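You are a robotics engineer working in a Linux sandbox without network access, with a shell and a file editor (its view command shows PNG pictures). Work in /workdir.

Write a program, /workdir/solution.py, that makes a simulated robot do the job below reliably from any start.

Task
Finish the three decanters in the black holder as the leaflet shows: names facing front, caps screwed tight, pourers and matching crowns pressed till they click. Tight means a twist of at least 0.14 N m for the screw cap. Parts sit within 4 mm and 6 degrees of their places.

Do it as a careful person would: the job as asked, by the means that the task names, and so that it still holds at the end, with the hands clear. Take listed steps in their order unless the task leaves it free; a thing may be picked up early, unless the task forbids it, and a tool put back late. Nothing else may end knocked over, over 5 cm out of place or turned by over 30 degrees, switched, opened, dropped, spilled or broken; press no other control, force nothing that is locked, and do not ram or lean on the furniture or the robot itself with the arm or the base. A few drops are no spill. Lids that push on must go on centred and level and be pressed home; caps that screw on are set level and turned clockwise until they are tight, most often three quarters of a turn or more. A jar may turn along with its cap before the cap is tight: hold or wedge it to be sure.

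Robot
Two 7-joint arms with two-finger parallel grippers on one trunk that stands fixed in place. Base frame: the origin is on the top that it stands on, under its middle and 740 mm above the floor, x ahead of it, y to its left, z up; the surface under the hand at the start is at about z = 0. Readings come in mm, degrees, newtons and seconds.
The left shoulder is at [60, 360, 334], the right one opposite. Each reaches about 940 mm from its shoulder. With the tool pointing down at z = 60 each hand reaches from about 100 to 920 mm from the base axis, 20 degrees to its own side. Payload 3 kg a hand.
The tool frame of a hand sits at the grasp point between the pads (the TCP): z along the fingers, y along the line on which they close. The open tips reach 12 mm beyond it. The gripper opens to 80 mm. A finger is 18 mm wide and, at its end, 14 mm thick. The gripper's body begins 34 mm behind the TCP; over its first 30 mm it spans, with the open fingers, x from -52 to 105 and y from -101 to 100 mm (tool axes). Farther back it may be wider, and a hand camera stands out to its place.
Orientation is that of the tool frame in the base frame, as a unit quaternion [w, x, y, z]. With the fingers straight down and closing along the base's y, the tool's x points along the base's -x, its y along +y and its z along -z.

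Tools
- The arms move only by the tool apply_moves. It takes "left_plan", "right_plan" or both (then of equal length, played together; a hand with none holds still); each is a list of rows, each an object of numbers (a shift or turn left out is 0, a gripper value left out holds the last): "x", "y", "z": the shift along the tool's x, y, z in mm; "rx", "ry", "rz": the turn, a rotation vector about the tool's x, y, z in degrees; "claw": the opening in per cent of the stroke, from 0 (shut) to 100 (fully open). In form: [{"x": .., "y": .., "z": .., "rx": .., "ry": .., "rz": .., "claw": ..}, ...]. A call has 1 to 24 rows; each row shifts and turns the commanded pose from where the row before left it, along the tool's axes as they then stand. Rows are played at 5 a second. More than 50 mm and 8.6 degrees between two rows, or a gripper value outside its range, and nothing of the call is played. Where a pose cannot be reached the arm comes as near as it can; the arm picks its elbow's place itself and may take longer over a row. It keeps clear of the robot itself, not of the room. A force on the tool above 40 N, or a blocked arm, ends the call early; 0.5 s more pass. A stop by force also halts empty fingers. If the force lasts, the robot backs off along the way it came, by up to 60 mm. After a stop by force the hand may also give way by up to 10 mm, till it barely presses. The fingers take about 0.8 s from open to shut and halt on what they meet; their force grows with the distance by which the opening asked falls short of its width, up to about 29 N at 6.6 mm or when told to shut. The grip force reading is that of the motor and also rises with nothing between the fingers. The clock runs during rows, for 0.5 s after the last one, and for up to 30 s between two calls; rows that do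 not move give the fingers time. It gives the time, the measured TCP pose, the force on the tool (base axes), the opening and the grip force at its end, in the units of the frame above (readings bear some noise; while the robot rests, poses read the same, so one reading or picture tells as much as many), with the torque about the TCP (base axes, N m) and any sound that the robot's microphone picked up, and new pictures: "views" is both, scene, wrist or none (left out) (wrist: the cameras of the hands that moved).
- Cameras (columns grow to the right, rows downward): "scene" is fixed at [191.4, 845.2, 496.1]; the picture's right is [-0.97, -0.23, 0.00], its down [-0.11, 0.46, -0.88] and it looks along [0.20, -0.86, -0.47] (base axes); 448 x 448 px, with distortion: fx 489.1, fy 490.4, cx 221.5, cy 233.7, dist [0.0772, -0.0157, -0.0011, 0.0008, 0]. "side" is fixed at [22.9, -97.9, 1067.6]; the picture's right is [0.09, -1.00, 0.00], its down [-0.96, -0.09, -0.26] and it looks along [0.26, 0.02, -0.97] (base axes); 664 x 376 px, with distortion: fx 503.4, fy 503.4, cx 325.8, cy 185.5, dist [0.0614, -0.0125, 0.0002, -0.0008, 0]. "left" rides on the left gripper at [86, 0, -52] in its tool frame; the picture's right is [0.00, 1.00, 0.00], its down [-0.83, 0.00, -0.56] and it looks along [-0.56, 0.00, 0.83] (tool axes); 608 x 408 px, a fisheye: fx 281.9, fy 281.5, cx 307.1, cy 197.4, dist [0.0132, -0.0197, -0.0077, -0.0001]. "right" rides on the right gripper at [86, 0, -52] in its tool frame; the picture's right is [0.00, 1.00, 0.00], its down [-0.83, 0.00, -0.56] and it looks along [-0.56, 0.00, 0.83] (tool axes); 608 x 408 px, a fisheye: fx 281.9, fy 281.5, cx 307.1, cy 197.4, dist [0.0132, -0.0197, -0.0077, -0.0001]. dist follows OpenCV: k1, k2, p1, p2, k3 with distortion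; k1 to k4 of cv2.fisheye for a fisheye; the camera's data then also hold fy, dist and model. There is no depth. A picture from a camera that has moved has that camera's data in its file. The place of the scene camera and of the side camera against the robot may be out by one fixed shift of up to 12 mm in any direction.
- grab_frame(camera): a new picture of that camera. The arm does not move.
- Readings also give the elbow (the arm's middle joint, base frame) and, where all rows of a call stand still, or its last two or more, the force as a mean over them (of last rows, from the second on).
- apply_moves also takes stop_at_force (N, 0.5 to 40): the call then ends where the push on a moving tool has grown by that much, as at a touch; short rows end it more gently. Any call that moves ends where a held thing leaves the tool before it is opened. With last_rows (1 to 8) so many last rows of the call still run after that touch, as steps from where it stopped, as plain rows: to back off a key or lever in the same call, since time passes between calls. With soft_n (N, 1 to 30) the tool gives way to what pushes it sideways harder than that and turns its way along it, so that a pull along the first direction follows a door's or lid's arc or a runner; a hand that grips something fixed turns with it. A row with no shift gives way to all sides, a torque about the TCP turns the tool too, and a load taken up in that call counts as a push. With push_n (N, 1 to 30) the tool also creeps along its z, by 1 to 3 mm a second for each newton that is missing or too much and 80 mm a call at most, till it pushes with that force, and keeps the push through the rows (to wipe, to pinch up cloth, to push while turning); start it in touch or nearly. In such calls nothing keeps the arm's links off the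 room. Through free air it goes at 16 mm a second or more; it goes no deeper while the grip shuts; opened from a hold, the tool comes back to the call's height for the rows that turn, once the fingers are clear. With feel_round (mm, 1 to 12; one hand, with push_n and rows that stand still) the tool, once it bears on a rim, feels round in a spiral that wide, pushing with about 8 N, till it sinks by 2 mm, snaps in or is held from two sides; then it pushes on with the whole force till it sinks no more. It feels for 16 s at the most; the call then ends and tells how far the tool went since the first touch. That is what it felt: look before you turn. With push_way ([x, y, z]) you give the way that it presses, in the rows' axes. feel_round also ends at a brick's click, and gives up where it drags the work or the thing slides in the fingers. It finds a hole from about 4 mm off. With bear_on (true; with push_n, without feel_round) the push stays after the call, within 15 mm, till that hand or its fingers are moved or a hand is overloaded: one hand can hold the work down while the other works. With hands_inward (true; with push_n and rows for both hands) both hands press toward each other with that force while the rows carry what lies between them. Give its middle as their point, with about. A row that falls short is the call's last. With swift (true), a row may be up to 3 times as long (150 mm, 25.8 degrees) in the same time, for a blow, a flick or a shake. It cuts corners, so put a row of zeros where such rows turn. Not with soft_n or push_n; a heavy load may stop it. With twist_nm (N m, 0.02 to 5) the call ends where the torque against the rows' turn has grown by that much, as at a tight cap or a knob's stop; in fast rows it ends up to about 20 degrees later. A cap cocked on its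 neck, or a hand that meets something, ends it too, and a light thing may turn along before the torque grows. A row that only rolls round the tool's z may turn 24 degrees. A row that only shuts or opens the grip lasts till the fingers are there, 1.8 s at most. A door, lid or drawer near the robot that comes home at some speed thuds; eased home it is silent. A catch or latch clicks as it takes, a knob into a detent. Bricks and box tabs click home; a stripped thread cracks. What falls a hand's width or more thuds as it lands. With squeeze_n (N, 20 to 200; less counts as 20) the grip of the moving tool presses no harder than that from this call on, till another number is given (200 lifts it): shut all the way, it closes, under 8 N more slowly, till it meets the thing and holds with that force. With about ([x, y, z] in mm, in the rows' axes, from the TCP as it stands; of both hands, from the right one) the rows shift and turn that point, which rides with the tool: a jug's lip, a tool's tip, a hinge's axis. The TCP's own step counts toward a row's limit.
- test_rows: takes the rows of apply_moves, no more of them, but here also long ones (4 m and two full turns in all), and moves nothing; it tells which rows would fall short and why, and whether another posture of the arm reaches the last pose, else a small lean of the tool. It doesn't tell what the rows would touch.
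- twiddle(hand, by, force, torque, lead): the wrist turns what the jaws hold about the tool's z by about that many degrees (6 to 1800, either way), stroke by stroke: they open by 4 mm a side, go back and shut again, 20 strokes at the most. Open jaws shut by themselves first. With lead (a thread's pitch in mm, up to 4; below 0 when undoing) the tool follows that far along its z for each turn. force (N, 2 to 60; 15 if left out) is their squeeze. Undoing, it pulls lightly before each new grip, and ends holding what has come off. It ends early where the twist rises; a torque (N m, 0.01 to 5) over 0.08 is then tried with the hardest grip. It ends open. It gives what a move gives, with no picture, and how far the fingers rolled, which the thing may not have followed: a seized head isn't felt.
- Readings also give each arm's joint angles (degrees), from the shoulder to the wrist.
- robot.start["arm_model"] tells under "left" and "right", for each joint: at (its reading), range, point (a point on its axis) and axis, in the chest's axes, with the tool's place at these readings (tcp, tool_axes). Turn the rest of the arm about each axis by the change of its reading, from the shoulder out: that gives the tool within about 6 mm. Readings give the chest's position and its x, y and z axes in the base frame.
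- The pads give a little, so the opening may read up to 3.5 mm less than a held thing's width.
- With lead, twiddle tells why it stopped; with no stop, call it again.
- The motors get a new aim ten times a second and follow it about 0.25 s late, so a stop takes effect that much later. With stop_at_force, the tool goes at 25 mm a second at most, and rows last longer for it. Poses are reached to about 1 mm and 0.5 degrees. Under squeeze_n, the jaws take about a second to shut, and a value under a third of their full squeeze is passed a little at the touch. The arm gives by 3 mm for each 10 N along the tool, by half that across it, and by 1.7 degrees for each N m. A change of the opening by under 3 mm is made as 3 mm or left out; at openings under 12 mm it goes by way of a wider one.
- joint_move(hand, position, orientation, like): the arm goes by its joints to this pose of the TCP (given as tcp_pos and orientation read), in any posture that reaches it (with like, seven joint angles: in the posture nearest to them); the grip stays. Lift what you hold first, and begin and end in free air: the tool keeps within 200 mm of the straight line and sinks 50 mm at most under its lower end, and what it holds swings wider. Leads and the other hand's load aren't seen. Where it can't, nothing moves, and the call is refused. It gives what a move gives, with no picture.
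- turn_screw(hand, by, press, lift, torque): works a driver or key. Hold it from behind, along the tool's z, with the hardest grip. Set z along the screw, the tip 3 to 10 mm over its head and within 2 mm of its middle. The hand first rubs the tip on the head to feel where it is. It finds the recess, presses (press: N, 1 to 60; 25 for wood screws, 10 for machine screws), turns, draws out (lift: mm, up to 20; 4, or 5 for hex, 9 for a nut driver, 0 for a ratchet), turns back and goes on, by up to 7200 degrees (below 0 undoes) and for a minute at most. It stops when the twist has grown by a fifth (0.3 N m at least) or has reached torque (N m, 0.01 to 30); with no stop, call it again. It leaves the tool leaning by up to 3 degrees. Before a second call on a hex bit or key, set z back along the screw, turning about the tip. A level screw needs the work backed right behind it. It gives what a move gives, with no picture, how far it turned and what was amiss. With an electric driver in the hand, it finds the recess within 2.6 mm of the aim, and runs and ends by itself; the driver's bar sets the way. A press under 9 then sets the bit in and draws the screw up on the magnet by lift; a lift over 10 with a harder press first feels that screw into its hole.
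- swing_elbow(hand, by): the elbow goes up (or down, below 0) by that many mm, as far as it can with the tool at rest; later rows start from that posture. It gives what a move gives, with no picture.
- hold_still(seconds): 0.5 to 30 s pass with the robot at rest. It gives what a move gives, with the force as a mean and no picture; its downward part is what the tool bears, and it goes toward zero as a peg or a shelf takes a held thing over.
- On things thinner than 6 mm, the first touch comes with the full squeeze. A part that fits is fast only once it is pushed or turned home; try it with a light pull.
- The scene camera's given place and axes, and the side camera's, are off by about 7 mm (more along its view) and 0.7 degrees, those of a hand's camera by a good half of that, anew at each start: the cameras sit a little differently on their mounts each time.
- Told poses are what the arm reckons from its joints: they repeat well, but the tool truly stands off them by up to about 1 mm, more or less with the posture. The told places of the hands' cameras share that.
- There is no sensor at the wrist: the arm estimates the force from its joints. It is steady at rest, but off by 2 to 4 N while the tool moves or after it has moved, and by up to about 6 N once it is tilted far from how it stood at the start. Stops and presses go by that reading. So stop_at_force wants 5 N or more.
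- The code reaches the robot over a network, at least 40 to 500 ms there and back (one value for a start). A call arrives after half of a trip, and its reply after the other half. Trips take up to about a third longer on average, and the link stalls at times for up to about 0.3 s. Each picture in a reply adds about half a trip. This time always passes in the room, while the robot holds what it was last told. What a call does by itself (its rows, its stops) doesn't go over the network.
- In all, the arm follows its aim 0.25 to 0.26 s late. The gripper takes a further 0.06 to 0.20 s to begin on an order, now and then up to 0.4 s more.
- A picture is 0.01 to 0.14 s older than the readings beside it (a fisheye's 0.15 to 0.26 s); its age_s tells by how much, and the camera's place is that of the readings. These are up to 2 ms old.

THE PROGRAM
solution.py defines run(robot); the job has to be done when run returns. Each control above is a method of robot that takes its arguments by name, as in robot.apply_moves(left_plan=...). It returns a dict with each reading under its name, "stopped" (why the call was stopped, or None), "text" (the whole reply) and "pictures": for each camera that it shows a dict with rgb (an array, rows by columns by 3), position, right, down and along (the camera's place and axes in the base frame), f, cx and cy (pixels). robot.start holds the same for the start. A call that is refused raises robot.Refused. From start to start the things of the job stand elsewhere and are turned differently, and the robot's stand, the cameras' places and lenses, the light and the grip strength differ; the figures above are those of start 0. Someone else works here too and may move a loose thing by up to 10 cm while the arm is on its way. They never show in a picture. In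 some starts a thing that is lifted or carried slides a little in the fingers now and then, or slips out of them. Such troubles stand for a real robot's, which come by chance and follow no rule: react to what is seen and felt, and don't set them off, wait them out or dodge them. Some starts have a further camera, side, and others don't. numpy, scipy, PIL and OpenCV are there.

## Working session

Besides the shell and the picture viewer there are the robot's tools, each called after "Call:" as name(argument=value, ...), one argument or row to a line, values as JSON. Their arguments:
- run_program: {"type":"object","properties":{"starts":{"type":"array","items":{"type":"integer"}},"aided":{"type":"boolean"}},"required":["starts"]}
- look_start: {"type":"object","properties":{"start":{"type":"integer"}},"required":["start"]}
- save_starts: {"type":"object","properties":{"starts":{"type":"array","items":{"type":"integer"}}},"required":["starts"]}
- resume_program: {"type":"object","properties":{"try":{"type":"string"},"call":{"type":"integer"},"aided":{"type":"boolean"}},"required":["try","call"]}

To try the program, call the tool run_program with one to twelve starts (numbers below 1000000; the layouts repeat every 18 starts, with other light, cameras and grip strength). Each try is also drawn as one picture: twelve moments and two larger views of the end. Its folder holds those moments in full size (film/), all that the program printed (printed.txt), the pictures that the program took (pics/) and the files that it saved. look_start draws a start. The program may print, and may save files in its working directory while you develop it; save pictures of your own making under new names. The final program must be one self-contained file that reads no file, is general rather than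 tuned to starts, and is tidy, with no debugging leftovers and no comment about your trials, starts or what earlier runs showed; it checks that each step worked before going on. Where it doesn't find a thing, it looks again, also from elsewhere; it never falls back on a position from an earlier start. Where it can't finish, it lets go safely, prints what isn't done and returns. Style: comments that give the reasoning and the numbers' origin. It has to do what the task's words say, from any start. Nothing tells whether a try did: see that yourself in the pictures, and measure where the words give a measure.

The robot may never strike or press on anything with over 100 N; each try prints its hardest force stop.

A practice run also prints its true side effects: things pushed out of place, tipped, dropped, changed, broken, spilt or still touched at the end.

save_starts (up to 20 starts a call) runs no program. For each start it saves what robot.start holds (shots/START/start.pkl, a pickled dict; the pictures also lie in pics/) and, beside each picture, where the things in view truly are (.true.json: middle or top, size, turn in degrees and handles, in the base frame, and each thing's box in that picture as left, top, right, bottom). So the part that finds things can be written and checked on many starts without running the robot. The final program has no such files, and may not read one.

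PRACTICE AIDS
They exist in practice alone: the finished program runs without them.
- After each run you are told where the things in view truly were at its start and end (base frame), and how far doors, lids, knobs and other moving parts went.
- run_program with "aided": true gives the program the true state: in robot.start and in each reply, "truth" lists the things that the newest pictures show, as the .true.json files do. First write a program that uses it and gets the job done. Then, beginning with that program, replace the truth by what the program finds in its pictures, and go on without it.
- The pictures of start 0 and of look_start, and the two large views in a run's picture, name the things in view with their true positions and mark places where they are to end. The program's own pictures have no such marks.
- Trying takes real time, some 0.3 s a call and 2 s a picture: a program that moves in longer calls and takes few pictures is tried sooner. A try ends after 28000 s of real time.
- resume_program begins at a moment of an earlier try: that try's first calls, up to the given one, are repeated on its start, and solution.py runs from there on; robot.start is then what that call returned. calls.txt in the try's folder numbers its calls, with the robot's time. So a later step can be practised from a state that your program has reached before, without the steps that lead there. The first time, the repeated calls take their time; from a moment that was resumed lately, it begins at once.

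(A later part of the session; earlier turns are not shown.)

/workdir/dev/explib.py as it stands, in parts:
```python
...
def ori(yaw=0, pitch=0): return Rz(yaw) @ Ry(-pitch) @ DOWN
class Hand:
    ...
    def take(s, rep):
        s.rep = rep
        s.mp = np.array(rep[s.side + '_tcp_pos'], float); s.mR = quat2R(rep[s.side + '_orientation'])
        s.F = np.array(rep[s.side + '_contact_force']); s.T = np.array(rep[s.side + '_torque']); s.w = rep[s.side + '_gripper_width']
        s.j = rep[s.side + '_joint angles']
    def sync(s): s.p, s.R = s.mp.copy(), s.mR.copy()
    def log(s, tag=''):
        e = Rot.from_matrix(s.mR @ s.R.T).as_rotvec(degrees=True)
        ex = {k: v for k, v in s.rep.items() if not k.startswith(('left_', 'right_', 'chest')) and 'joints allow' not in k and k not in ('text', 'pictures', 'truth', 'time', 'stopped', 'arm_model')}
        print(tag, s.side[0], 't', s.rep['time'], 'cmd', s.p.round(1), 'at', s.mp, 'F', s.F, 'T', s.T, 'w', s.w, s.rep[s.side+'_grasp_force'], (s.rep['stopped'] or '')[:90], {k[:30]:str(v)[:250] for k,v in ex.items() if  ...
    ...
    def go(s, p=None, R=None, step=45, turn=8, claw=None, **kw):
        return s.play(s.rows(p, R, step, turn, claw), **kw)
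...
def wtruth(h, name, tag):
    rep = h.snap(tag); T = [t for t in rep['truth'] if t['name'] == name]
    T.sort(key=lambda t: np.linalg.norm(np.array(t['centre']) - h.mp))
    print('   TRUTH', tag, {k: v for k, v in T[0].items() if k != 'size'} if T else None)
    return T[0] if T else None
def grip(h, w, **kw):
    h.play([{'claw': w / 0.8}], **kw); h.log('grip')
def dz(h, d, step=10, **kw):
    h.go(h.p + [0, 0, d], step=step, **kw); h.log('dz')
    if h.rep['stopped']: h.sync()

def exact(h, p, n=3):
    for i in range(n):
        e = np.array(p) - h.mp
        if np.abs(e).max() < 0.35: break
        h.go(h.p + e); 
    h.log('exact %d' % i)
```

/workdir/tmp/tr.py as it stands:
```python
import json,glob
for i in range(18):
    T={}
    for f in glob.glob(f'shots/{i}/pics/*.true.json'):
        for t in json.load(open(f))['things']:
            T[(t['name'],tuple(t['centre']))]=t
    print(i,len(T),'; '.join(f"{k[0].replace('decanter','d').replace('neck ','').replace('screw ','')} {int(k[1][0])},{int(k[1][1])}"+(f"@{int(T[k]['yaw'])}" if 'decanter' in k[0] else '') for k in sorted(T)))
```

```bash
cd /workdir; cat dev/fit0.py; cat dev/vu.py; cat tmp/f2.py; cat dev/e6.py
```

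```text
import numpy as np, cv2, pickle
from scipy.spatial.transform import Rotation as Rot
from scipy.optimize import least_squares
from scipy import ndimage
TONE = dict(dark=(-1/3, -1/3, -1/3), red=(1, -.5, -.5), green=(-.5, 1, -.5), blue=(-.5, -.5, 1), gold=(.6, .4, -1), wood=(1,0,-1), pale=(-0.7,0,1), bright=(1/3,1/3,1/3))
class View:
    def __init__(s, pic, mount):
        s.pic = pic; s.mount = mount
        s.axes0 = np.array([pic['right'], pic['down'], pic['along']], float); s.at0 = np.array(pic['position'], float)
        rgb = pic['rgb'].astype(np.float32)
        mid = rgb[20:250, 120:490].reshape(-1, 3); mid = mid[mid.sum(1) > 180]
        ch = np.median(mid / mid.sum(1, keepdims=True), 0)
        s.rgb = rgb / (ch * np.median(mid.sum(1))).astype(np.float32)
    def pose(s, mount=None):
        m = s.mount if mount is None else mount
        return s.at0 + m[:3] @ s.axes0, Rot.from_rotvec(m[3:], degrees=True).as_matrix().T @ s.axes0
    def project(s, X, mount=None):
        at, axes = s.pose(mount); p = s.pic; k = p['dist']
        d = (X - at) @ axes.T
        r = np.hypot(d[..., 0], d[..., 1]) + 1e-9; t = np.arctan2(r, d[..., 2]); t2 = np.minimum(t * t, 1.6)
        g = t * (1 + t2 * (k[0] + t2 * (k[1] + t2 * (k[2] + t2 * k[3])))) / r
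        return d[..., :2] * g[..., None] * [p['f'], p['fy']] + [p['cx'], p['cy']]
    def tone(s, t): return cv2.GaussianBlur(s.rgb @ np.float32(TONE[t]), (0, 0), 0.6)
def ring(r, z, n=48):
    a = np.arange(n) * 2 * np.pi / n
    return np.stack([r * np.cos(a), r * np.sin(a), 0 * a + z], 1)
def lathe(*prof): return np.vstack([ring(r, z) for r, z in prof])
def slab(hx, hy, z, r, y=0):
    a = np.radians([0, 30, 60, 90]); q = np.stack([hx - r + r * np.cos(a), hy - r + r * np.sin(a), 0 * a + z], 1)
    return np.vstack([q * [sx, sy, 1] for sx in (1, -1) for sy in (1, -1)]) + [0, y, 0]
def outline(view, clouds, gap=3.0, hide=()):
    at, _ = view.pose()
    X = np.vstack(clouds); ax = X.mean(0) - at; dist = np.linalg.norm(ax); ax /= dist
    u = np.cross(ax, [0.31, 0.57, 0.76]); u /= np.linalg.norm(u); B = np.array([u, np.cross(ax, u), ax])
    def flat(P):
        d = (P - at) @ B.T; return (d[:, :2] / np.maximum(d[:, 2:], 1) * view.pic['f']).astype(np.float32)
    hulls = []; off = 0
    for c in list(clouds) + list(hide):
        f = flat(c); h = cv2.convexHull(f, returnPoints=False)[:, 0]; hulls.append((f[h], h + off)); off += len(c)
    I, J, T = [], [], []
    for k in range(len(clouds)):
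        f, h = hulls[k]; seg = np.linalg.norm(np.roll(f, -1, 0) - f, axis=1); cum = np.r_[0, np.cumsum(seg)]
        sp = np.linspace(0, cum[-1], int(np.clip(cum[-1] / gap, 16, 250)), endpoint=False); e = np.searchsorted(cum, sp, 'right') - 1
        t = (sp - cum[e]) / seg[e]; i, j = h[e], np.roll(h, -1)[e]
        pf = flat(X[i] * (1 - t[:, None]) + X[j] * t[:, None]); ok = np.ones(len(t), bool)
        for m, (g, _) in enumerate(hulls):
            if m != k:
                d = np.roll(g, -1, 0) - g; n = np.stack([d[:, 1], -d[:, 0]], 1) / (np.linalg.norm(d, axis=1)[:, None] + 1e-9)
                ok &= (pf @ n.T - (g * n).sum(1)).max(1) > 2
        I += list(i[ok]); J += list(j[ok]); T += list(t[ok])
    return np.array(I, int), np.array(J, int), np.array(T)[:, None]
def edges(view, X, ijt, F, reach):
    i, j, t = ijt; P = X[i] * (1 - t) + X[j] * t; d = X[j] - X[i]; d /= np.linalg.norm(d, axis=1)[:, None]
    uv = view.project(P); tg = view.project(P + 0.1 * d) - uv; tg /= np.linalg.norm(tg, axis=1)[:, None]
    n = np.stack([tg[:, 1], -tg[:, 0]], 1)
    s = np.arange(-reach - 2, reach + 2.01, 0.5)
    g = uv[:, None, None] + s[None, :, None, None] * n[:, None, None] + np.array([-1, 0, 1])[None, None, :, None] * tg[:, None, None]
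    prof = ndimage.map_coordinates(F, [g[..., 1], g[..., 0]], order=1, mode='nearest').mean(2)
    fall = -ndimage.gaussian_filter1d(prof, 1.2, axis=1, order=1, mode='nearest')
    k = np.argmax((fall * np.exp(-0.3 * (s / reach) ** 2))[:, 4:-4], 1) + 4; r = np.arange(len(k))
    a, b, c = fall[r, k - 1], fall[r, k], fall[r, k + 1]
    off = s[k] + 0.5 * np.clip(0.5 * (a - c) / np.minimum(a - 2 * b + c, -1e-6), -1, 1)
    H, W = F.shape; p = view.pic
    ok = (uv[:, 0] > 6) & (uv[:, 0] < W - 7) & (uv[:, 1] > 6) & (uv[:, 1] < H - 7) & (np.hypot(uv[:, 0] - p['cx'], uv[:, 1] - p['cy']) < 285)
    ok &= (b > 0.025) & (b >= a) & (b >= c)
    return ok, uv + off[:, None] * n, n, b
def fingers(view, w=80):
    A = np.array([[0, 1, 0], [-0.8273, 0, -0.5618], [-0.5618, 0, 0.8273]]); R = view.axes0.T @ A; p = view.at0 - R @ [86, 0, -52]
    out = []
    for sg in (1, -1):
        out.append(np.array([[x, sg * (w / 2 + y), z] for x in (-14, 14) for y, z in ((-4, 16), (19, 16), (-4, -14), (20, -40), (45, -40))]) @ R.T + p)
    return out
def place(c, x, y, yaw=0, z=0): return c @ Rot.from_euler('z', yaw, degrees=True).as_matrix().T + [x, y, z]
def solve(items, par, free, prior={}, reaches=(12, 8, 5, 3, 2, 2), verbose=True):
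    """items: (view, side, shape(par)->clouds, tone)"""
    names = list(free)
    def unpack(v): q = dict(par); q.update(zip(names, v)); return q
    def mnt(q, side): return np.array([q[f'{side}{i}'] for i in range(6)])
    v = np.array([par[n] for n in names], float); Fs = [it[0].tone(it[3]) for it in items]
    for reach in reaches:
        q = unpack(v); obs = []
        for (view, side, shape, tone), F in zip(items, Fs):
            view.mount = mnt(q, side); cl = shape(q); ijt = outline(view, cl, hide=fingers(view) + (shape.hide(q) if hasattr(shape, 'hide') else []))
            if len(ijt[0]) == 0: obs.append(None); continue
            ok, e, n, b = edges(view, np.vstack(cl), ijt, F, reach); obs.append(([a[ok] for a in ijt], e[ok], n[ok]))
        def res(v, split=False):
            q = unpack(v); out = []; cache = {}
            for (view, side, shape, tone), o in zip(items, obs):
                if o is None: out.append(np.zeros(0)); continue
                (i, j, t), e, n = o
                if shape not in cache: cache[shape] = np.vstack(shape(q))
                X = cache[shape]
                out.append(((view.project(X[i] * (1 - t) + X[j] * t, mnt(q, side)) - e) * n).sum(1) + q.get('bias', 0))
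            if split: return out
            return np.concatenate(out + [[(q[k] - par[k]) / s for k, s in prior.items() if k in names]])
        r = least_squares(res, v, loss='cauchy', f_scale=max(0.35, reach / 6), max_nfev=12); v = r.x
    q = unpack(v); rs = res(v, True)
    if verbose:
        print({k: round(float(q[k]), 2) for k in names}); print(' n', [len(a) for a in rs], 'mad', [round(float(np.median(np.abs(a))), 2) if len(a) else None for a in rs])
    return q, obs, rs
def draw(view, o, r, scale=3, pad=15):
    e = o[1]; lo = np.maximum(e.min(0).astype(int) - pad, 0); hi = e.max(0).astype(int) + pad
    im = cv2.resize(view.pic['rgb'][lo[1]:hi[1], lo[0]:hi[0]], None, fx=scale, fy=scale, interpolation=cv2.INTER_CUBIC)
    for p, n, x in zip(e, o[2], r):
        a = (p - lo + .5) * scale; b = (p + n * x * 4 - lo + .5) * scale
        cv2.line(im, tuple(a.astype(int)), tuple(b.astype(int)), (255, 0, 255) if abs(x) > .6 else (0, 255, 255))
    return im[::-1, ::-1]
import numpy as np, cv2, pickle, json, sys, os
def loadpic(path):
    if path.endswith('.pkl'):
        r=pickle.load(open(path,'rb')); return list(r['pictures'].values())[0]
    p=json.load(open(path[:-4]+'.json'))
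    p={k:(np.array(v) if isinstance(v,list) else v) for k,v in p.items()}
    p['rgb']=cv2.imread(path)[:,:,::-1].copy(); return p
def project(p,X):
    d=np.asarray(X,float)-p['position']
    x,y,z=d@p['right'],d@p['down'],d@p['along']
    k=p['dist']
    if p['model']=='fisheye':
        r=np.hypot(x,y); t=np.arctan2(r,z); t2=t*t
        td=t*(1+t2*(k[0]+t2*(k[1]+t2*(k[2]+t2*k[3])))); s=td/np.maximum(r,1e-9)
        return np.stack([p['cx']+p['f']*x*s,p['cy']+p['fy']*y*s],-1)
    a,b=x/z,y/z; r2=a*a+b*b; g=1+r2*(k[0]+r2*(k[1]+r2*k[4]))
    return np.stack([p['cx']+p['f']*(a*g+2*k[2]*a*b+k[3]*(r2+2*a*a)),p['cy']+p['fy']*(b*g+k[2]*(r2+2*b*b)+2*k[3]*a*b)],-1)
def plane(p,o,u,v,w,h,s):
    a,b=np.meshgrid((np.arange(int(w*s))+.5)/s,(np.arange(int(h*s))+.5)/s)
    X=np.array(o,float)+a[...,None]*np.array(u,float)+b[...,None]*np.array(v,float)
    uv=project(p,X).astype(np.float32)
    return cv2.remap(p['rgb'],uv[...,0],uv[...,1],cv2.INTER_CUBIC)
def mont(ims,cols,out,scale=1):
    ims=[cv2.resize(i,None,fx=scale,fy=scale,interpolation=cv2.INTER_CUBIC) if scale!=1 else i for i in ims]
    h=max(i.shape[0] for i in ims); w=max(i.shape[1] for i in ims)
    ims=[cv2.copyMakeBorder(np.ascontiguousarray(i),0,h-i.shape[0],0,w-i.shape[1],0) for i in ims]
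    while len(ims)%cols: ims.append(np.zeros_like(ims[0]))
    cv2.imwrite(out,np.vstack([np.hstack(ims[i:i+cols]) for i in range(0,len(ims),cols)])[:,:,::-1])
import sys; sys.path.insert(0,'dev')
from fit0 import *; from vu import loadpic, mont
def holder(q):
    r=q['pe']
    cl=[np.vstack([slab(q['px']-r*(1-np.cos(a)),q['py']-r*(1-np.cos(a)),z,q['pr']) for a in np.radians([0,30,60,90]) for z in (r-r*np.sin(a),q['ph']-r+r*np.sin(a))])]
    for k in (-1,0,1): cl.append(np.vstack([slab(q['bw'],q['bw'],z,0.3,k*q['pitch']) for z in (q['ph'],q['bh'])]))
    return [place(c,q['x'],q['y'],q['yaw'],q['z']) for c in cl]
q=pickle.load(open('tmp/q4.pkl','rb')); q.update(z=0,pe=2,ph=8,px=42,bh=31,bias=0)
b='runs/004_start4/'; a='runs/003_start4/'
V={n:View(loadpic(b+n+'.pkl'),np.zeros(6)) for n in [f'cl{i}' for i in range(14)]+[f'cr{i}' for i in range(7)]+['po0','po90','po180','po-90']}
V.update({n:View(loadpic(a+n+'.pkl'),np.zeros(6)) for n in ['hold0','hold1','dec0','leaf5','r0','r1','r2','r3','r4']})
side=lambda n:'R' if n[:2] in('cr','po') or n[0]=='r' else 'L'
M=[f'{s}{i}' for s in 'LR' for i in range(6)]
items=[(V[n],side(n),holder,'dark') for n in V if n[0]=='c' or n[:4]=='hold']
q,obs,rs=solve(items,q,['x','y','yaw','px','py','ph','bw','bh','pitch','pe','pr','z']+M,reaches=(3,2,2))
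pickle.dump(q,open('tmp/q4b.pkl','wb'))
ims=[]
def run(name,shape,tone,names,init,free,show):
    p=dict(q); p.update(init); it=[(V[n],side(n),shape,tone) for n in names]; print(name)
    p,obs,rs=solve(it,p,free,reaches=(5,3,2,2)); ims.extend(draw(it[i][0],obs[i],rs[i],3,8) for i in show)
cyl=lambda q:[place(lathe((q['r']-q['b0'],0),(q['r'],q['b0']),(q['r'],q['h1']),(q['r']-q['b1']*.3,q['h1']+q['b1']*.7),(q['r']-q['b1'],q['h1']+q['b1']),(q['r']*.5,q['h1']+q['b1']+q['dome']*.7),(0.1,q['h1']+q['b1']+q['dome'])),q['x'],q['y'])]
run('collar',cyl,'gold',['cl0','cl1','cl3','cl4','cl5','cl6','cr1','cr2','cr3','cr4','hold0'],dict(x=379,y=69,r=21,b0=.5,h1=11,b1=1,dome=0),['x','y','r','h1'],[0,4])
run('cap',cyl,'gold',['cl0','cl3','cl4','cl5','cl9','cl10','cl11','cl12','cl13','r0','r1','po90'],dict(x=337,y=-167,r=16.5,b0=.5,h1=32,b1=2,dome=1),['x','y','r','h1','dome'],[5,7])
run('crown',cyl,'green',['cl3','cl5','cl10','cl12','cl11','po90'],dict(x=475,y=-148,r=21,b0=.5,h1=42,b1=3,dome=2),['x','y','r','h1','dome'],[2,3])
dec=lambda q:[place(np.vstack([slab(q['w']-1.5,q['w']-1.5,0,q['rc']),slab(q['w'],q['w'],2,q['rc']),slab(q['w'],q['w'],q['h1'],q['rc']),slab(q['w']-1,q['w']-1,q['h1']+2,q['rc']),ring(12,q['h2'])]),q['x'],q['y'],q['yaw'])]
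dec.hide=lambda q:[place(lathe((13,105),(13,136)),q['x'],q['y'])]
run('dec',dec,'blue',['cl0','cl1','cl2','cl3','cl8','cl9','cr0','cr2','cr3','cr4','dec0','hold1'],dict(x=385,y=235,yaw=3,w=26,rc=4,h1=100,h2=110),['x','y','yaw','w','rc','h1'],[9,10])
run('dec',dec,'green',['cl0','cl1','cl2','cl8','cr0','cr2','cr3','dec0','hold0'],dict(x=312,y=347,yaw=-39,w=26,rc=4,h1=100,h2=110),['x','y','yaw','w','rc','h1'],[7])
pou=lambda q:[place(lathe((q['r'],q['z0']),(q['r'],q['z1'])),q['x'],q['y'])]
pou.hide=lambda q:[place(lathe((7,20),(7,29)),q['x'],q['y'])]
for y in (-215,-270,-325):
  run('pourer',pou,'pale',['po0','po90','po180','po-90','r1','r2','r3'],dict(x=245,y=y,r=12,z0=14,z1=22),['x','y','r','z0','z1'],[0] if y==-270 else [])
rack=lambda q:[place(np.vstack([slab(q['a'],q['b'],z,1) for z in (0,q['h'])]),q['x'],q['y'],q['yaw'])]
run('rack',rack,'wood',['po0','po90','po180','po-90','r1','r2','r3'],dict(x=245,y=-270,yaw=0,a=20,b=80,h=14),['x','y','yaw','a','b','h'],[])
mont(ims,5,'tmp/a.png',0.8)
def run(robot):
    L, R = Hand(robot, 'left'), Hand(robot, 'right')
    grip(L, 45); L.play([{'rz': -20}] * 12); L.log(); grip(L, 0)
    for i in range(30):
        L.play([{'rz': 4}] * 2 + [{}] * 3, push_n=4); L.log('turn %d' % (8 * i + 8) + ' yaw %.1f' % np.degrees(np.arctan2(-L.mR[1, 0], -L.mR[0, 0])))
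        if abs(L.T[2]) > 0.25 or i % 10 == 9: wtruth(L, 'screw cap', f't{i}')
        if abs(L.T[2]) > 1.5: break
    wtruth(L, 'screw cap', 'tend')
```

```bash
cd /workdir; python3 tmp/tr.py; ls runs/009_start4; tail -5 runs/009_start4/calls.txt; tail -12 runs/009_start4/printed.txt; cat dev/e3.py dev/e4.py dev/e5.py
```

```text
0 16 blue crown 430,-475; blue d 176,243@-12; d leaflet 550,49@-89; green crown 470,-256; green d 405,116@-102; collar 360,-102; collar 374,415; collar 391,21; pourer 245,-425; pourer 245,-370; pourer 245,-315; red crown 522,-319; red d 372,328@-131; cap 353,-362; cap 364,-455; cap 369,-262
1 16 blue crown 451,-349; blue d 215,341@-175; d leaflet 610,46@-88; green crown 410,-156; green d 378,324@-103; collar 369,153; collar 429,35; collar 444,-46; pourer 245,-325; pourer 245,-270; pourer 245,-215; red crown 415,-243; red d 314,480@-46; cap 321,-280; cap 321,-206; cap 332,-407
2 16 blue crown 486,-385; blue d 226,191@-46; d leaflet 617,-75@-90; green crown 474,-195; green d 451,232@-112; collar 388,-38; collar 394,135; collar 468,2; pourer 245,-425; pourer 245,-370; pourer 245,-315; red crown 403,-344; red d 308,299@-79; cap 344,-297; cap 383,-425; cap 408,-241
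3 16 blue crown 498,-328; blue d 175,235@-15; d leaflet 608,-14@-89; green crown 430,-132; green d 483,259@-116; collar 403,340; collar 437,51; collar 448,-38; pourer 245,-325; pourer 245,-270; pourer 245,-215; red crown 398,-266; red d 275,476@93; cap 320,-215; cap 341,-279; cap 418,-333
4 16 blue crown 445,-353; blue d 385,235@3; d leaflet 620,8@-89; green crown 475,-148; green d 312,347@-39; collar 379,69; collar 452,179; collar 496,271; pourer 245,-325; pourer 245,-270; pourer 245,-215; red crown 442,-261; red d 476,349@-70; cap 337,-167; cap 367,-373; cap 376,-292
5 16 blue crown 505,-340; blue d 185,179@-17; d leaflet 555,94@-87; green crown 369,-245; green d 381,234@55; collar 193,-19; collar 200,-248; collar 209,-154; pourer 245,-425; pourer 245,-370; pourer 245,-315; red crown 505,-245; red d 433,359@-107; cap 342,-311; cap 403,-393; cap 467,-453
6 16 blue crown 483,-393; blue d 191,234@-1; d leaflet 617,80@-86; green crown 448,-196; green d 313,253@-108; collar 160,-51; collar 210,-169; collar 397,-5; pourer 245,-375; pourer 245,-320; pourer 245,-265; red crown 494,-278; red d 371,422@-81; cap 333,-343; cap 363,-290; cap 368,-227
7 16 blue crown 446,-435; blue d 165,219@-161; d leaflet 594,26@-87; green crown 400,-160; green d 392,224@-120; collar 137,32; collar 406,-261; collar 428,36; pourer 245,-425; pourer 245,-370; pourer 245,-315; red crown 495,-254; red d 302,339@-68; cap 318,-308; cap 376,-336; cap 434,-372
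8 16 blue crown 489,-429; blue d 166,237@-19; d leaflet 628,-26@-89; green crown 396,-168; green d 401,191@-138; collar 168,94; collar 178,-94; collar 513,-316; pourer 245,-425; pourer 245,-370; pourer 245,-315; red crown 420,-341; red d 367,371@-81; cap 308,-377; cap 352,-443; cap 356,-282
9 16 blue crown 471,-382; blue d 226,334@176; d leaflet 628,167@-89; green crown 427,-38; green d 307,311@-127; collar 54,151; collar 199,-54; collar 437,76; pourer 245,-325; pourer 245,-270; pourer 245,-215; red crown 480,-245; red d 472,418@-88; cap 350,-261; cap 417,-299; cap 427,-156
10 16 blue crown 421,-340; blue d 135,228@-47; d leaflet 576,-29@-88; green crown 429,-201; green d 342,274@-69; collar 175,-243; collar 178,-6; collar 400,124; pourer 245,-425; pourer 245,-370; pourer 245,-315; red crown 499,-358; red d 530,292@1; cap 316,-279; cap 338,-363; cap 426,-449
11 16 blue crown 438,-381; blue d 195,176@-59; d leaflet 597,41@-90; green crown 432,-303; green d 323,204@-105; collar 180,43; collar 424,64; collar 446,-189; pourer 245,-425; pourer 245,-370; pourer 245,-315; red crown 498,-343; red d 481,305@-57; cap 298,-509; cap 334,-315; cap 339,-394
12 16 blue crown 432,-428; blue d 155,180@174; d leaflet 630,-20@-90; green crown 388,-228; green d 422,217@-109; collar 180,-144; collar 366,22; collar 491,4; pourer 245,-425; pourer 245,-370; pourer 245,-315; red crown 542,-337; red d 371,303@44; cap 315,-451; cap 333,-335; cap 391,-329
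13 16 blue crown 437,-433; blue d 288,210@-39; d leaflet 606,-52@-96; green crown 425,-138; green d 380,198@-102; collar 409,99; collar 424,-3; collar 504,259; pourer 245,-425; pourer 245,-370; pourer 245,-315; red crown 463,-348; red d 323,309@-41; cap 277,-494; cap 356,-382; cap 426,-274
14 16 blue crown 448,-371; blue d 138,196@1; d leaflet 598,120@-97; green crown 410,-186; green d 412,251@-96; collar 342,339; collar 403,147; collar 533,-187; pourer 245,-325; pourer 245,-270; pourer 245,-215; red crown 420,-255; red d 363,442@168; cap 325,-199; cap 334,-259; cap 342,-346
15 16 blue crown 398,-319; blue d 214,361@16; d leaflet 623,51@-89; green crown 472,-104; green d 306,358@-14; collar 167,-99; collar 430,117; collar 455,-1; pourer 245,-325; pourer 245,-270; pourer 245,-215; red crown 498,-270; red d 437,379@-60; cap 318,-350; cap 340,-261; cap 373,-173
16 16 blue crown 486,-401; blue d 140,209@-12; d leaflet 600,10@-86; green crown 395,-328; green d 431,145@-92; collar 172,116; collar 402,-69; collar 525,312; pourer 245,-425; pourer 245,-370; pourer 245,-315; red crown 505,-292; red d 371,308@-60; cap 333,-381; cap 375,-211; cap 400,-450
17 16 blue crown 538,-322; blue d 284,341@139; d leaflet 610,91@-86; green crown 411,-213; green d 401,314@93; collar 191,220; collar 201,138; collar 404,174; pourer 245,-325; pourer 245,-270; pourer 245,-215; red crown 488,-230; red d 488,428@-104; cap 315,-366; cap 318,-168; cap 400,-316
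calls.txt
film
film.png
pics
printed.txt
solution.py
t19.pkl
t26.pkl
t27.pkl
t29.pkl
t9.pkl
tend.pkl
184 222.3 s grab_frame
185 223.9 s apply_moves
186 225.5 s apply_moves
187 225.6 s grab_frame
188 225.7 s grab_frame
turn 184 yaw 177.0 l t 214.4 cmd [295.   59.5 154.7] at [294.9  60.  151.6] F [ 1.3 -0.3  3.4] T [ 0.1   0.2  -0.01] w 32.5 40.9  
turn 192 yaw 169.0 l t 216.0 cmd [295.   59.5 154.7] at [294.9  60.  151.5] F [0.7 0.8 3. ] T [ 0.12 -0.01  0.12] w 32.5 40.9  
turn 200 yaw 161.4 l t 217.5 cmd [295.   59.5 154.7] at [295.   60.  151.4] F [-0.6 -1.6  3.9] T [0.2  0.15 0.07] w 32.5 41.3  
turn 208 yaw 153.5 l t 219.1 cmd [295.   59.5 154.7] at [295.   60.  151.4] F [0.2 0.3 3.3] T [0.16 0.05 0.2 ] w 32.5 40.7  
turn 216 yaw 146.4 l t 220.6 cmd [295.   59.5 154.7] at [295.   59.9 151.3] F [ 2.  -1.4  3.5] T [0.18 0.04 0.73] w 32.5 40.9  
   TRUTH t26 {'name': 'screw cap', 'centre': [295.0, 60.0, 145.0], 'yaw': 20.0, 'tilt': 0, 'foot_top_z': [128.0, 163.0]}
turn 224 yaw 137.7 l t 222.3 cmd [295.   59.5 154.7] at [294.8  60.1 151.2] F [-0.8 -0.2  3.1] T [ 0.16 -0.15  0.33] w 32.5 40.9  
   TRUTH t27 {'name': 'screw cap', 'centre': [295.0, 60.0, 145.0], 'yaw': 20.0, 'tilt': 0, 'foot_top_z': [128.0, 163.0]}
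turn 232 yaw 129.3 l t 223.9 cmd [295.   59.5 154.7] at [294.9  60.  151.2] F [-0.1 -0.2  6.2] T [ 0.18 -0.09  0.25] w 32.2 41.1  
turn 240 yaw 122.5 l t 225.5 cmd [295.   59.5 154.7] at [295.6  59.5 151.2] F [ 2.8 -3.6  3. ] T [0.08 0.05 0.75] w 31.8 40.9  
   TRUTH t29 {'name': 'screw cap', 'centre': [295.0, 60.0, 145.0], 'yaw': 20.0, 'tilt': 0, 'foot_top_z': [128.0, 163.0]}
   TRUTH tend {'name': 'screw cap', 'centre': [295.0, 60.0, 145.0], 'yaw': 20.0, 'tilt': 0, 'foot_top_z': [128.0, 163.0]}
def run(robot):
    L, R = Hand(robot, 'left'), Hand(robot, 'right')
    R.go([450, -400, 520], ori(0))
    P = np.array([295.7, 59.6])
    L.go([450, 200, 330], ori(-45)); L.go([385.7, 235, 180], ori(-45), claw=60); L.go()
    t = wtruth(L, 'blue decanter', 'd0')
    L.go([t['centre'][0] + .7, t['centre'][1], 124], step=20); L.log()
    grip(L, 0); dz(L, 45); L.go(); L.log(); wtruth(L, 'blue decanter', 'd1')
    L.go([*P, 170], ori(42)); L.go(); L.log(); wtruth(L, 'blue decanter', 'd2')
    dz(L, -25, stop_at_force=6); dz(L, -25, stop_at_force=6); wtruth(L, 'blue decanter', 'd3')
    grip(L, 60); dz(L, 50); L.go(None, ori(0)); L.go(); wtruth(L, 'blue decanter', 'd4')
    # collar
    L.go([452.7, 179, 200], ori(0)); L.go([452.7, 179, 60]); L.go(); t = wtruth(L, 'neck collar', 'c0')
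    L.go([t['centre'][0] + .7, t['centre'][1], 14], step=20); L.log(); grip(L, 0); dz(L, 30); dz(L, 150, 40); L.go(); wtruth(L, 'neck collar', 'c1')
    L.go([*P, 194]); L.go([*P, 165]); L.go(); wtruth(L, 'neck collar', 'c2')
    dz(L, -45, stop_at_force=6); L.go(); L.log(); wtruth(L, 'neck collar', 'c3'); grip(L, 60); dz(L, 60, 30); wtruth(L, 'neck collar', 'c4')
    # pourer
    L.go([245.7, -215.2, 200], ori(-90)); L.go([245.7, -215.2, 60], claw=45); L.go(); wtruth(L, 'pourer', 'p0')
    L.go([245.7, -215.2, 26.5], step=20); L.log(); grip(L, 0); dz(L, 20); dz(L, 150, 40); L.go(); wtruth(L, 'pourer', 'p1')
    L.go([*P, 196], ori(0)); L.go([*P, 178]); L.go(); wtruth(L, 'pourer', 'p2')
    dz(L, -25, 5, stop_at_force=6); L.go(); L.log(); wtruth(L, 'pourer', 'p3')
    for i in range(7): dz(L, -2)
    wtruth(L, 'pourer', 'p4')
    L.sync(); grip(L, 60); dz(L, 40, 30); L.go(); wtruth(L, 'pourer', 'p5')
    # cap
    L.go([337.7, -167, 220], ori(-90)); L.go([337.7, -167, 80]); L.go(); t = wtruth(L, 'screw cap', 's0')
    L.go([t['centre'][0] + .7, t['centre'][1], 26], step=20); L.log(); grip(L, 0); dz(L, 20); dz(L, 160, 40); L.go(); wtruth(L, 'screw cap', 's1')
    L.go([*P, 206], ori(0)); L.go([*P, 194]); L.go(); wtruth(L, 'screw cap', 's2')
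    dz(L, -45, 5, stop_at_force=6); L.go(); L.log(); wtruth(L, 'screw cap', 's3')
def run(robot):
    L, R = Hand(robot, 'left'), Hand(robot, 'right')
    P = np.array([295.7, 59.6])
    L.go([245.7, -215.2, 200], ori(-90)); L.go([245.7, -215.2, 60], claw=45)
    L.go([245.7, -215.2, 29], step=20); exact(L, [245.7, -215.2, 29]); grip(L, 0)
    if L.w > 26: return
    dz(L, 20); dz(L, 150, 40); L.go(); wtruth(L, 'pourer', 'p1')
    L.go([*P, 199], ori(0)); L.go([*P, 180]); exact(L, [*P, 180]); L.go(); wtruth(L, 'pourer', 'p2')
    dz(L, -25, 5, stop_at_force=6); L.go(); L.log(); wtruth(L, 'pourer', 'p3')
    for i in range(6): dz(L, -2)
    wtruth(L, 'pourer', 'p4')
    L.sync(); grip(L, 60); dz(L, 40, 30); L.go(); wtruth(L, 'pourer', 'p5')
    L.go([337.7, -167, 220], ori(-90)); L.go([337.7, -167, 80]); L.go(); t = wtruth(L, 'screw cap', 's0')
    p = [t['centre'][0] + .7, t['centre'][1], 28]
    L.go(p, step=20); exact(L, p); grip(L, 0); dz(L, 20); dz(L, 160, 40)
    L.go([*P, 208], ori(30)); L.go([*P, 196]); exact(L, [*P, 196]); L.go(); wtruth(L, 'screw cap', 's2')
    dz(L, -45, 5, stop_at_force=6); L.go(); L.log(); wtruth(L, 'screw cap', 's3')
    print(L.rep['text'])
def run(robot):
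    L, R = Hand(robot, 'left'), Hand(robot, 'right')
    for i in range(19):
        L.play([{'rz': 7.5}] * 2 + [{}] * 3, push_n=4); L.log('turn %d' % (15 * i + 15)); 
        print('    yaw', round(np.degrees(np.arctan2(-L.mR[1, 0], -L.mR[0, 0])), 1), 'j7', L.j[6])
        if i % 4 == 3: wtruth(L, 'screw cap', f't{i}')
        if abs(L.T[2]) > 0.5: break
    wtruth(L, 'screw cap', 'tend')
    print(L.rep['text'][-700:])
```

View /workdir/start0/pics/000_side.png

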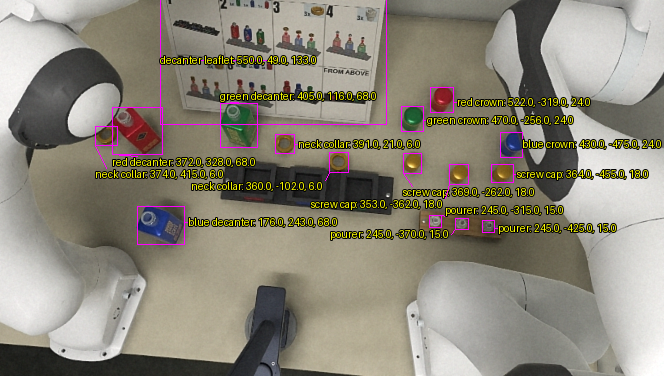

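```bash
cd /workdir; cat > dev/e7.py <<'EOF'
def run(robot):
    L, R = Hand(robot, 'left'), Hand(robot, 'right')
    P = np.array([295.7, 59.6])
    grip(L, 60); dz(L, 120, 40); L.go([400, 350, 400], ori(30)); L.log()
    R.go([445.7, -353, 200], ori(0)); R.go([445.7, -353, 100], claw=70); R.go(); t = wtruth(R, 'blue crown', 'k0')
    p = [t['centre'][0] + .7, t['centre'][1], 34]
    R.go(p, step=20); exact(R, p); grip(R, 0); dz(R, 20); dz(R, 180, 40); R.go(); wtruth(R, 'blue crown', 'k1')
    R.go([*P, 234], ori(0)); R.go([*P, 210]); exact(R, [*P, 210]); R.go(); wtruth(R, 'blue crown', 'k2')
    dz(R, -55, 5, stop_at_force=6); R.go(); R.log(); wtruth(R, 'blue crown', 'k3')
    for i in range(8):
        dz(R, -2); wtruth(R, 'blue crown', 'k4')
        if R.F[2] > 30: break
    R.sync(); grip(R, 70); dz(R, 50, 30); R.go(); wtruth(R, 'blue crown', 'k5')
    print(R.rep['text'])
EOF
cat dev/explib.py dev/kin.py dev/e7.py > solution.py
```

```text
(no output)
```

Call:
resume_program(
  try="009_start4",
  call=187,
  aided=true,
)

```text
start 4: the program ran to its end; ended at 263 s after 44 calls; force stops 0; side effects: none; picture: runs/010_start4/film.png
truly, at the start (base frame, mm): red decanter middle [476.0, 349.0, 68.0], turned -70.0 degrees; neck collar middle [496.0, 271.0, 6.0], turned -127.0 degrees; blue decanter middle [385.0, 235.0, 68.0], turned 3.0 degrees; neck collar middle [452.0, 179.0, 6.0], turned -171.0 degrees; green decanter middle [312.0, 347.0, 68.0], turned -39.0 degrees; neck collar middle [379.0, 69.0, 6.0], turned -177.0 degrees; pourer middle [245.0, -215.0, 15.0], turned -90.0 degrees; screw cap middle [337.0, -167.0, 18.0], turned -97.0 degrees; red crown middle [442.0, -261.0, 24.0], turned -85.0 degrees; pourer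 middle [245.0, -270.0, 15.0], turned -90.0 degrees; screw cap middle [376.0, -292.0, 18.0], turned -95.0 degrees; blue crown middle [445.0, -353.0, 24.0], turned -79.0 degrees; pourer middle [245.0, -325.0, 15.0], turned -90.0 degrees; screw cap middle [367.0, -373.0, 18.0], turned -96.0 degrees; green crown middle [475.0, -148.0, 24.0], turned 168.0 degrees; decanter leaflet middle [620.0, 8.0, 133.0], turned -89.0 degrees
truly, at the end (base frame, mm): red decanter middle [476.0, 349.0, 68.0], turned -70.0 degrees; neck collar middle [496.0, 271.0, 6.0], turned -127.0 degrees; blue decanter middle [295.0, 60.0, 76.0], turned 89.0 degrees; neck collar middle [296.0, 60.0, 120.0], turned -177.0 degrees; green decanter middle [312.0, 347.0, 68.0], turned -39.0 degrees; neck collar middle [379.0, 69.0, 6.0], turned -177.0 degrees; screw cap middle [295.0, 60.0, 145.0], turned 21.0 degrees; red crown middle [442.0, -261.0, 24.0], turned -85.0 degrees; pourer middle [245.0, -270.0, 15.0], turned -90.0 degrees; screw cap middle [376.0, -292.0, 18.0], turned -95.0 degrees; blue crown middle [295.0, 60.0, 150.0], turned -79.0 degrees; pourer middle [245.0, -325.0, 15.0], turned -90.0 degrees; screw cap middle [367.0, -373.0, 18.0], turned -96.0 degrees; green crown middle [475.0, -148.0, 24.0], turned 168.0 degrees; decanter leaflet middle [620.0, 8.0, 133.0], turned -89.0 degrees
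name': 'blue crown', 'centre': [295.0, 60.0, 150.0], 'yaw': -79.0, 'tilt': 0, 'foot_top_z': [126.0, 173.0]}
dz r t 255.4 cmd [295.5  59.6 154.6] at [295.6  60.  160.5] F [ 1.   0.7 11.9] T [-0.34  0.16 -0.11] w 40.6 40.7  
   TRUTH k4 {'name': 'blue crown', 'centre': [295.0, 60.0, 150.0], 'yaw': -79.0, 'tilt': 0, 'foot_top_z': [126.0, 173.0]}
dz r t 256.2 cmd [295.5  59.6 152.6] at [295.7  59.9 160.4] F [ 0.6 -0.7 17.6] T [-0.39  0.23 -0.09] w 40.6 41.2  
   TRUTH k4 {'name': 'blue crown', 'centre': [295.0, 60.0, 150.0], 'yaw': -79.0, 'tilt': 0, 'foot_top_z': [126.0, 173.0]}
dz r t 257.1 cmd [295.5  59.6 150.6] at [295.8  60.  160.4] F [-1.4 -3.4 24.8] T [-0.54  0.25 -0.09] w 40.6 40.4  
   TRUTH k4 {'name': 'blue crown', 'centre': [295.0, 60.0, 150.0], 'yaw': -79.0, 'tilt': 0, 'foot_top_z': [126.0, 173.0]}
dz r t 257.9 cmd [295.5  59.6 148.6] at [296.   60.1 160.4] F [-1.5 -4.2 28.3] T [-0.47  0.21 -0.07] w 40.6 40.6  
   TRUTH k4 {'name': 'blue crown', 'centre': [295.0, 60.0, 150.0], 'yaw': -79.0, 'tilt': 0, 'foot_top_z': [126.0, 173.0]}
dz r t 258.8 cmd [295.5  59.6 146.6] at [296.3  60.7 160.2] F [-2.5 -6.2 33.8] T [-0.51  0.18 -0.04] w 40.6 41.0  
   TRUTH k4 {'name': 'blue crown', 'centre': [296.0, 61.0, 150.0], 'yaw': -79.0, 'tilt': 0, 'foot_top_z': [126.0, 173.0]}
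grip r t 260.9 cmd [296.3  60.7 160.2] at [296.   60.4 160.2] F [-0.5  0.8 -0.6] T [-0.11 -0.04 -0.16] w 69.6 0.1  
dz r t 261.9 cmd [296.3  60.7 210.2] at [295.4  58.4 197.2] F [ 0.7  1.5 -1. ] T [-0.1   0.13 -0.18] w 69.6 0.1  
   TRUTH k5 {'name': 'blue crown', 'centre': [295.0, 60.0, 150.0], 'yaw': -79.0, 'tilt': 0, 'foot_top_z': [126.0, 173.0]}
time: 262.6
left_tcp_pos: [361.2, 227.9, 346.3]
left_orientation: [0.0, -0.549, 0.836, 0.004]
left_contact_force: [0.9, -1.3, -0.3]
left_mean force: [0.82, -1.28, -0.22]
left_torque: [0.21, 0.05, -0.03]
left_gripper_width: 59.8
left_grasp_force: 0.1
left_joint angles: [114.3, -98.6, -51.3, 145.7, -60.8, 118.6, -208.9]
left_elbow: [250.8, 624.9, 338.0]
right_tcp_pos: [295.3, 58.6, 197.0]
right_orientation: [-0.001, -0.001, 1.0, 0.0]
right_contact_force: [0.7, 1.6, -0.7]
right_mean force: [0.74, 1.5, -0.88]
right_torque: [-0.1, 0.14, -0.18]
right_gripper_width: 69.6
right_grasp_force: 0.0
right_joint angles: [22.6, 0.7, 38.0, 140.2, -0.4, 39.3, 60.9]
right_elbow: [104.0, -286.8, 649.1]
right joints allow a turn about the tool's z of: [50.0, -270.0]
chest position: [0.0, 0.1, 334.2]
chest axes: [[1.0, 0.0, 0.0], [0.0, 1.0, 0.0], [0.0, 0.0, 1.0]]
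```

```bash
cd /workdir; cut -c1-260 runs/010_start4/printed.txt | head -32
```

```text
grip l t 227.0 cmd [295.6  59.4 151.2] at [295.6  59.4 151.1] F [ 1.  -0.5 -0.2] T [ 0.09  0.11 -0.02] w 59.8 0.1  
dz l t 228.2 cmd [295.6  59.4 271.2] at [294.5  59.6 269.9] F [ 0.4 -0.5 -1.1] T [ 0.02  0.01 -0.09] w 59.8 0.1  
 l t 230.3 cmd [400. 350. 400.] at [361.2 228.  346.4] F [ 1.2 -0.6 -1.3] T [0.11 0.09 0.04] w 59.8 0.1  {'left hand out of reach, approa': 'row 8 (row 8: joint 2, 7 at its end (1 is at the shoulder); short by 27.0 mm and 7.0 degrees)'}
   TRUTH k0 {'name': 'blue crown', 'centre': [445.0, -353.0, 24.0], 'yaw': -79.0, 'tilt': 0, 'foot_top_z': [0.0, 47.0]}
exact 2 r t 238.1 cmd [ 445.3 -353.2   33.5] at [ 445.2 -353.4   34.1] F [0.1 1.1 1.1] T [-0.21  0.11  0.07] w 70.0 0.1  
grip r t 239.3 cmd [ 445.3 -353.2   33.5] at [ 445.2 -353.4   34.1] F [-0.1  1.1  1.2] T [-0.23  0.1   0.08] w 40.6 40.9  
dz r t 240.2 cmd [ 445.3 -353.2   53.5] at [ 445.  -353.4   54.2] F [-0.5  0.3  0.9] T [-0.08  0.09 -0.01] w 40.6 40.9  
dz r t 241.8 cmd [ 445.3 -353.2  233.5] at [ 444.3 -353.5  234.4] F [-0.1  1.6 -1.1] T [-0.05  0.1  -0.1 ] w 40.6 40.8  
   TRUTH k1 {'name': 'blue crown', 'centre': [444.0, -353.0, 224.0], 'yaw': -79.0, 'tilt': 0, 'foot_top_z': [200.0, 247.0]}
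exact 2 r t 248.3 cmd [295.7  59.2 209.9] at [294.6  59.6 210.4] F [-0.7  0.3 -0.8] T [-0.13 -0.04 -0.01] w 40.6 41.1  
   TRUTH k2 {'name': 'blue crown', 'centre': [294.0, 60.0, 200.0], 'yaw': -79.0, 'tilt': 0, 'foot_top_z': [176.0, 223.0]}
dz r t 252.1 cmd [295.7  59.2 154.9] at [295.5  59.6 160.6] F [ 0.   1.6 -1.5] T [-0.19 -0.01 -0.07] w 40.6 41.4 stopped in row 11 (right hand): the force on the tool changed by as much as was asked; the {'heard': 'snap'}
 r t 252.8 cmd [295.5  59.6 160.6] at [295.4  59.6 160.7] F [ 0.   1.4 -2.3] T [-0.19  0.01 -0.09] w 40.6 41.7  
   TRUTH k3 {'name': 'blue crown', 'centre': [295.0, 60.0, 150.0], 'yaw': -79.0, 'tilt': 0, 'foot_top_z': [126.0, 174.0]}
dz r t 253.7 cmd [295.5  59.6 158.6] at [295.7  60.  160.5] F [0.5 1.3 2.5] T [-0.29  0.11 -0.11] w 40.6 41.5  
   TRUTH k4 {'name': 'blue crown', 'centre': [295.0, 60.0, 150.0], 'yaw': -79.0, 'tilt': 0, 'foot_top_z': [126.0, 173.0]}
dz r t 254.5 cmd [295.5  59.6 156.6] at [295.8  60.1 160.5] F [0.4 0.7 7.3] T [-0.33  0.17 -0.11] w 40.6 41.2  
   TRUTH k4 {'name': 'blue crown', 'centre': [295.0, 60.0, 150.0], 'yaw': -79.0, 'tilt': 0, 'foot_top_z': [126.0, 173.0]}
dz r t 255.4 cmd [295.5  59.6 154.6] at [295.6  60.  160.5] F [ 1.   0.7 11.9] T [-0.34  0.16 -0.11] w 40.6 40.7  
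   TRUTH k4 {'name': 'blue crown', 'centre': [295.0, 60.0, 150.0], 'yaw': -79.0, 'tilt': 0, 'foot_top_z': [126.0, 173.0]}
dz r t 256.2 cmd [295.5  59.6 152.6] at [295.7  59.9 160.4] F [ 0.6 -0.7 17.6] T [-0.39  0.23 -0.09] w 40.6 41.2  
   TRUTH k4 {'name': 'blue crown', 'centre': [295.0, 60.0, 150.0], 'yaw': -79.0, 'tilt': 0, 'foot_top_z': [126.0, 173.0]}
dz r t 257.1 cmd [295.5  59.6 150.6] at [295.8  60.  160.4] F [-1.4 -3.4 24.8] T [-0.54  0.25 -0.09] w 40.6 40.4  
   TRUTH k4 {'name': 'blue crown', 'centre': [295.0, 60.0, 150.0], 'yaw': -79.0, 'tilt': 0, 'foot_top_z': [126.0, 173.0]}
dz r t 257.9 cmd [295.5  59.6 148.6] at [296.   60.1 160.4] F [-1.5 -4.2 28.3] T [-0.47  0.21 -0.07] w 40.6 40.6  
   TRUTH k4 {'name': 'blue crown', 'centre': [295.0, 60.0, 150.0], 'yaw': -79.0, 'tilt': 0, 'foot_top_z': [126.0, 173.0]}
dz r t 258.8 cmd [295.5  59.6 146.6] at [296.3  60.7 160.2] F [-2.5 -6.2 33.8] T [-0.51  0.18 -0.04] w 40.6 41.0  
   TRUTH k4 {'name': 'blue crown', 'centre': [296.0, 61.0, 150.0], 'yaw': -79.0, 'tilt': 0, 'foot_top_z': [126.0, 173.0]}
grip r t 260.9 cmd [296.3  60.7 160.2] at [296.   60.4 160.2] F [-0.5  0.8 -0.6] T [-0.11 -0.04 -0.16] w 69.6 0.1  
dz r t 261.9 cmd [296.3  60.7 210.2] at [295.4  58.4 197.2] F [ 0.7  1.5 -1. ] T [-0.1   0.13 -0.18] w 69.6 0.1  
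   TRUTH k5 {'name': 'blue crown', 'centre': [295.0, 60.0, 150.0], 'yaw': -79.0, 'tilt': 0, 'foot_top_z': [126.0, 173.0]}
time: 262.6
```

```bash
cd /workdir; cat > dev/e8.py <<'EOF'
def probe(h, P, z0, depth, offs, name):
    for o in offs:
        p = [P[0] + o[0], P[1] + o[1], z0]
        h.go([p[0], p[1], z0 + 12]); h.go(p, step=4)
        a = h.mp.copy(); p0 = h.p.copy()
        h.go(h.p + [0, 0, -depth], step=5, stop_at_force=6)
        if h.rep['stopped']: h.p = np.array([p0[0], p0[1], h.mp[2]])
        print(name, o, 'from', (a[:2] - P).round(1), 'to', (h.mp[:2] - P).round(1), 'z', h.mp[2], 'F', h.F, h.rep.get('heard'), h.w)
        if h.rep.get('heard'): return
        t = wtruth(h, name, 'x')
        h.go([p0[0], p0[1], z0], step=15)
def run(robot):
    L, R = Hand(robot, 'left'), Hand(robot, 'right')
    P = np.array([295.7, 59.6])
    L.go([245.7, -215.2, 200], ori(-90)); L.go([245.7, -215.2, 60], claw=45)
    L.go([245.7, -215.2, 29], step=20); exact(L, [245.7, -215.2, 29]); grip(L, 0)
    if L.w > 26: return
    dz(L, 20); dz(L, 150, 40)
    L.go([*P, 199], ori(0)); L.go([*P, 180])
    probe(L, P, 178, 22, [(5, 0), (4, 0), (3, 0), (0, 3), (2, 0), (0, -2), (0, 0)], 'pourer')
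    dz(L, -25, 5, stop_at_force=6)
    for i in range(4): dz(L, -2)
    grip(L, 60); dz(L, 50, 30); L.sync(); wtruth(L, 'pourer', 'p5')
    L.go([337.7, -167, 220], ori(-90)); L.go([337.7, -167, 80]); L.go(); t = wtruth(L, 'screw cap', 's0')
    p = [t['centre'][0] + .7, t['centre'][1], 28]
    L.go(p, step=20); exact(L, p); grip(L, 0); dz(L, 20); dz(L, 160, 40)
    L.go([*P, 208], ori(30)); L.go([*P, 196])
    probe(L, P, 192, 38, [(5, 0), (4, 0), (3, 0), (0, 3), (2, 0), (0, -2), (0, 0)], 'screw cap')
    dz(L, -45, 5, stop_at_force=6); L.go(); L.log(); wtruth(L, 'screw cap', 's3')
    for i in range(3):
        t0 = L.rep['time']
        rep = robot.twiddle(hand='left', by=900, force=15, torque=0.25, lead=3); L.take(rep); L.sync(); L.log('twiddle'); print(rep['text'][-600:] if i == 0 else '', rep['stopped'])
        wtruth(L, 'screw cap', 's4')
EOF
cat dev/explib.py dev/kin.py dev/e8.py > solution.py
```

```text
(no output)
```

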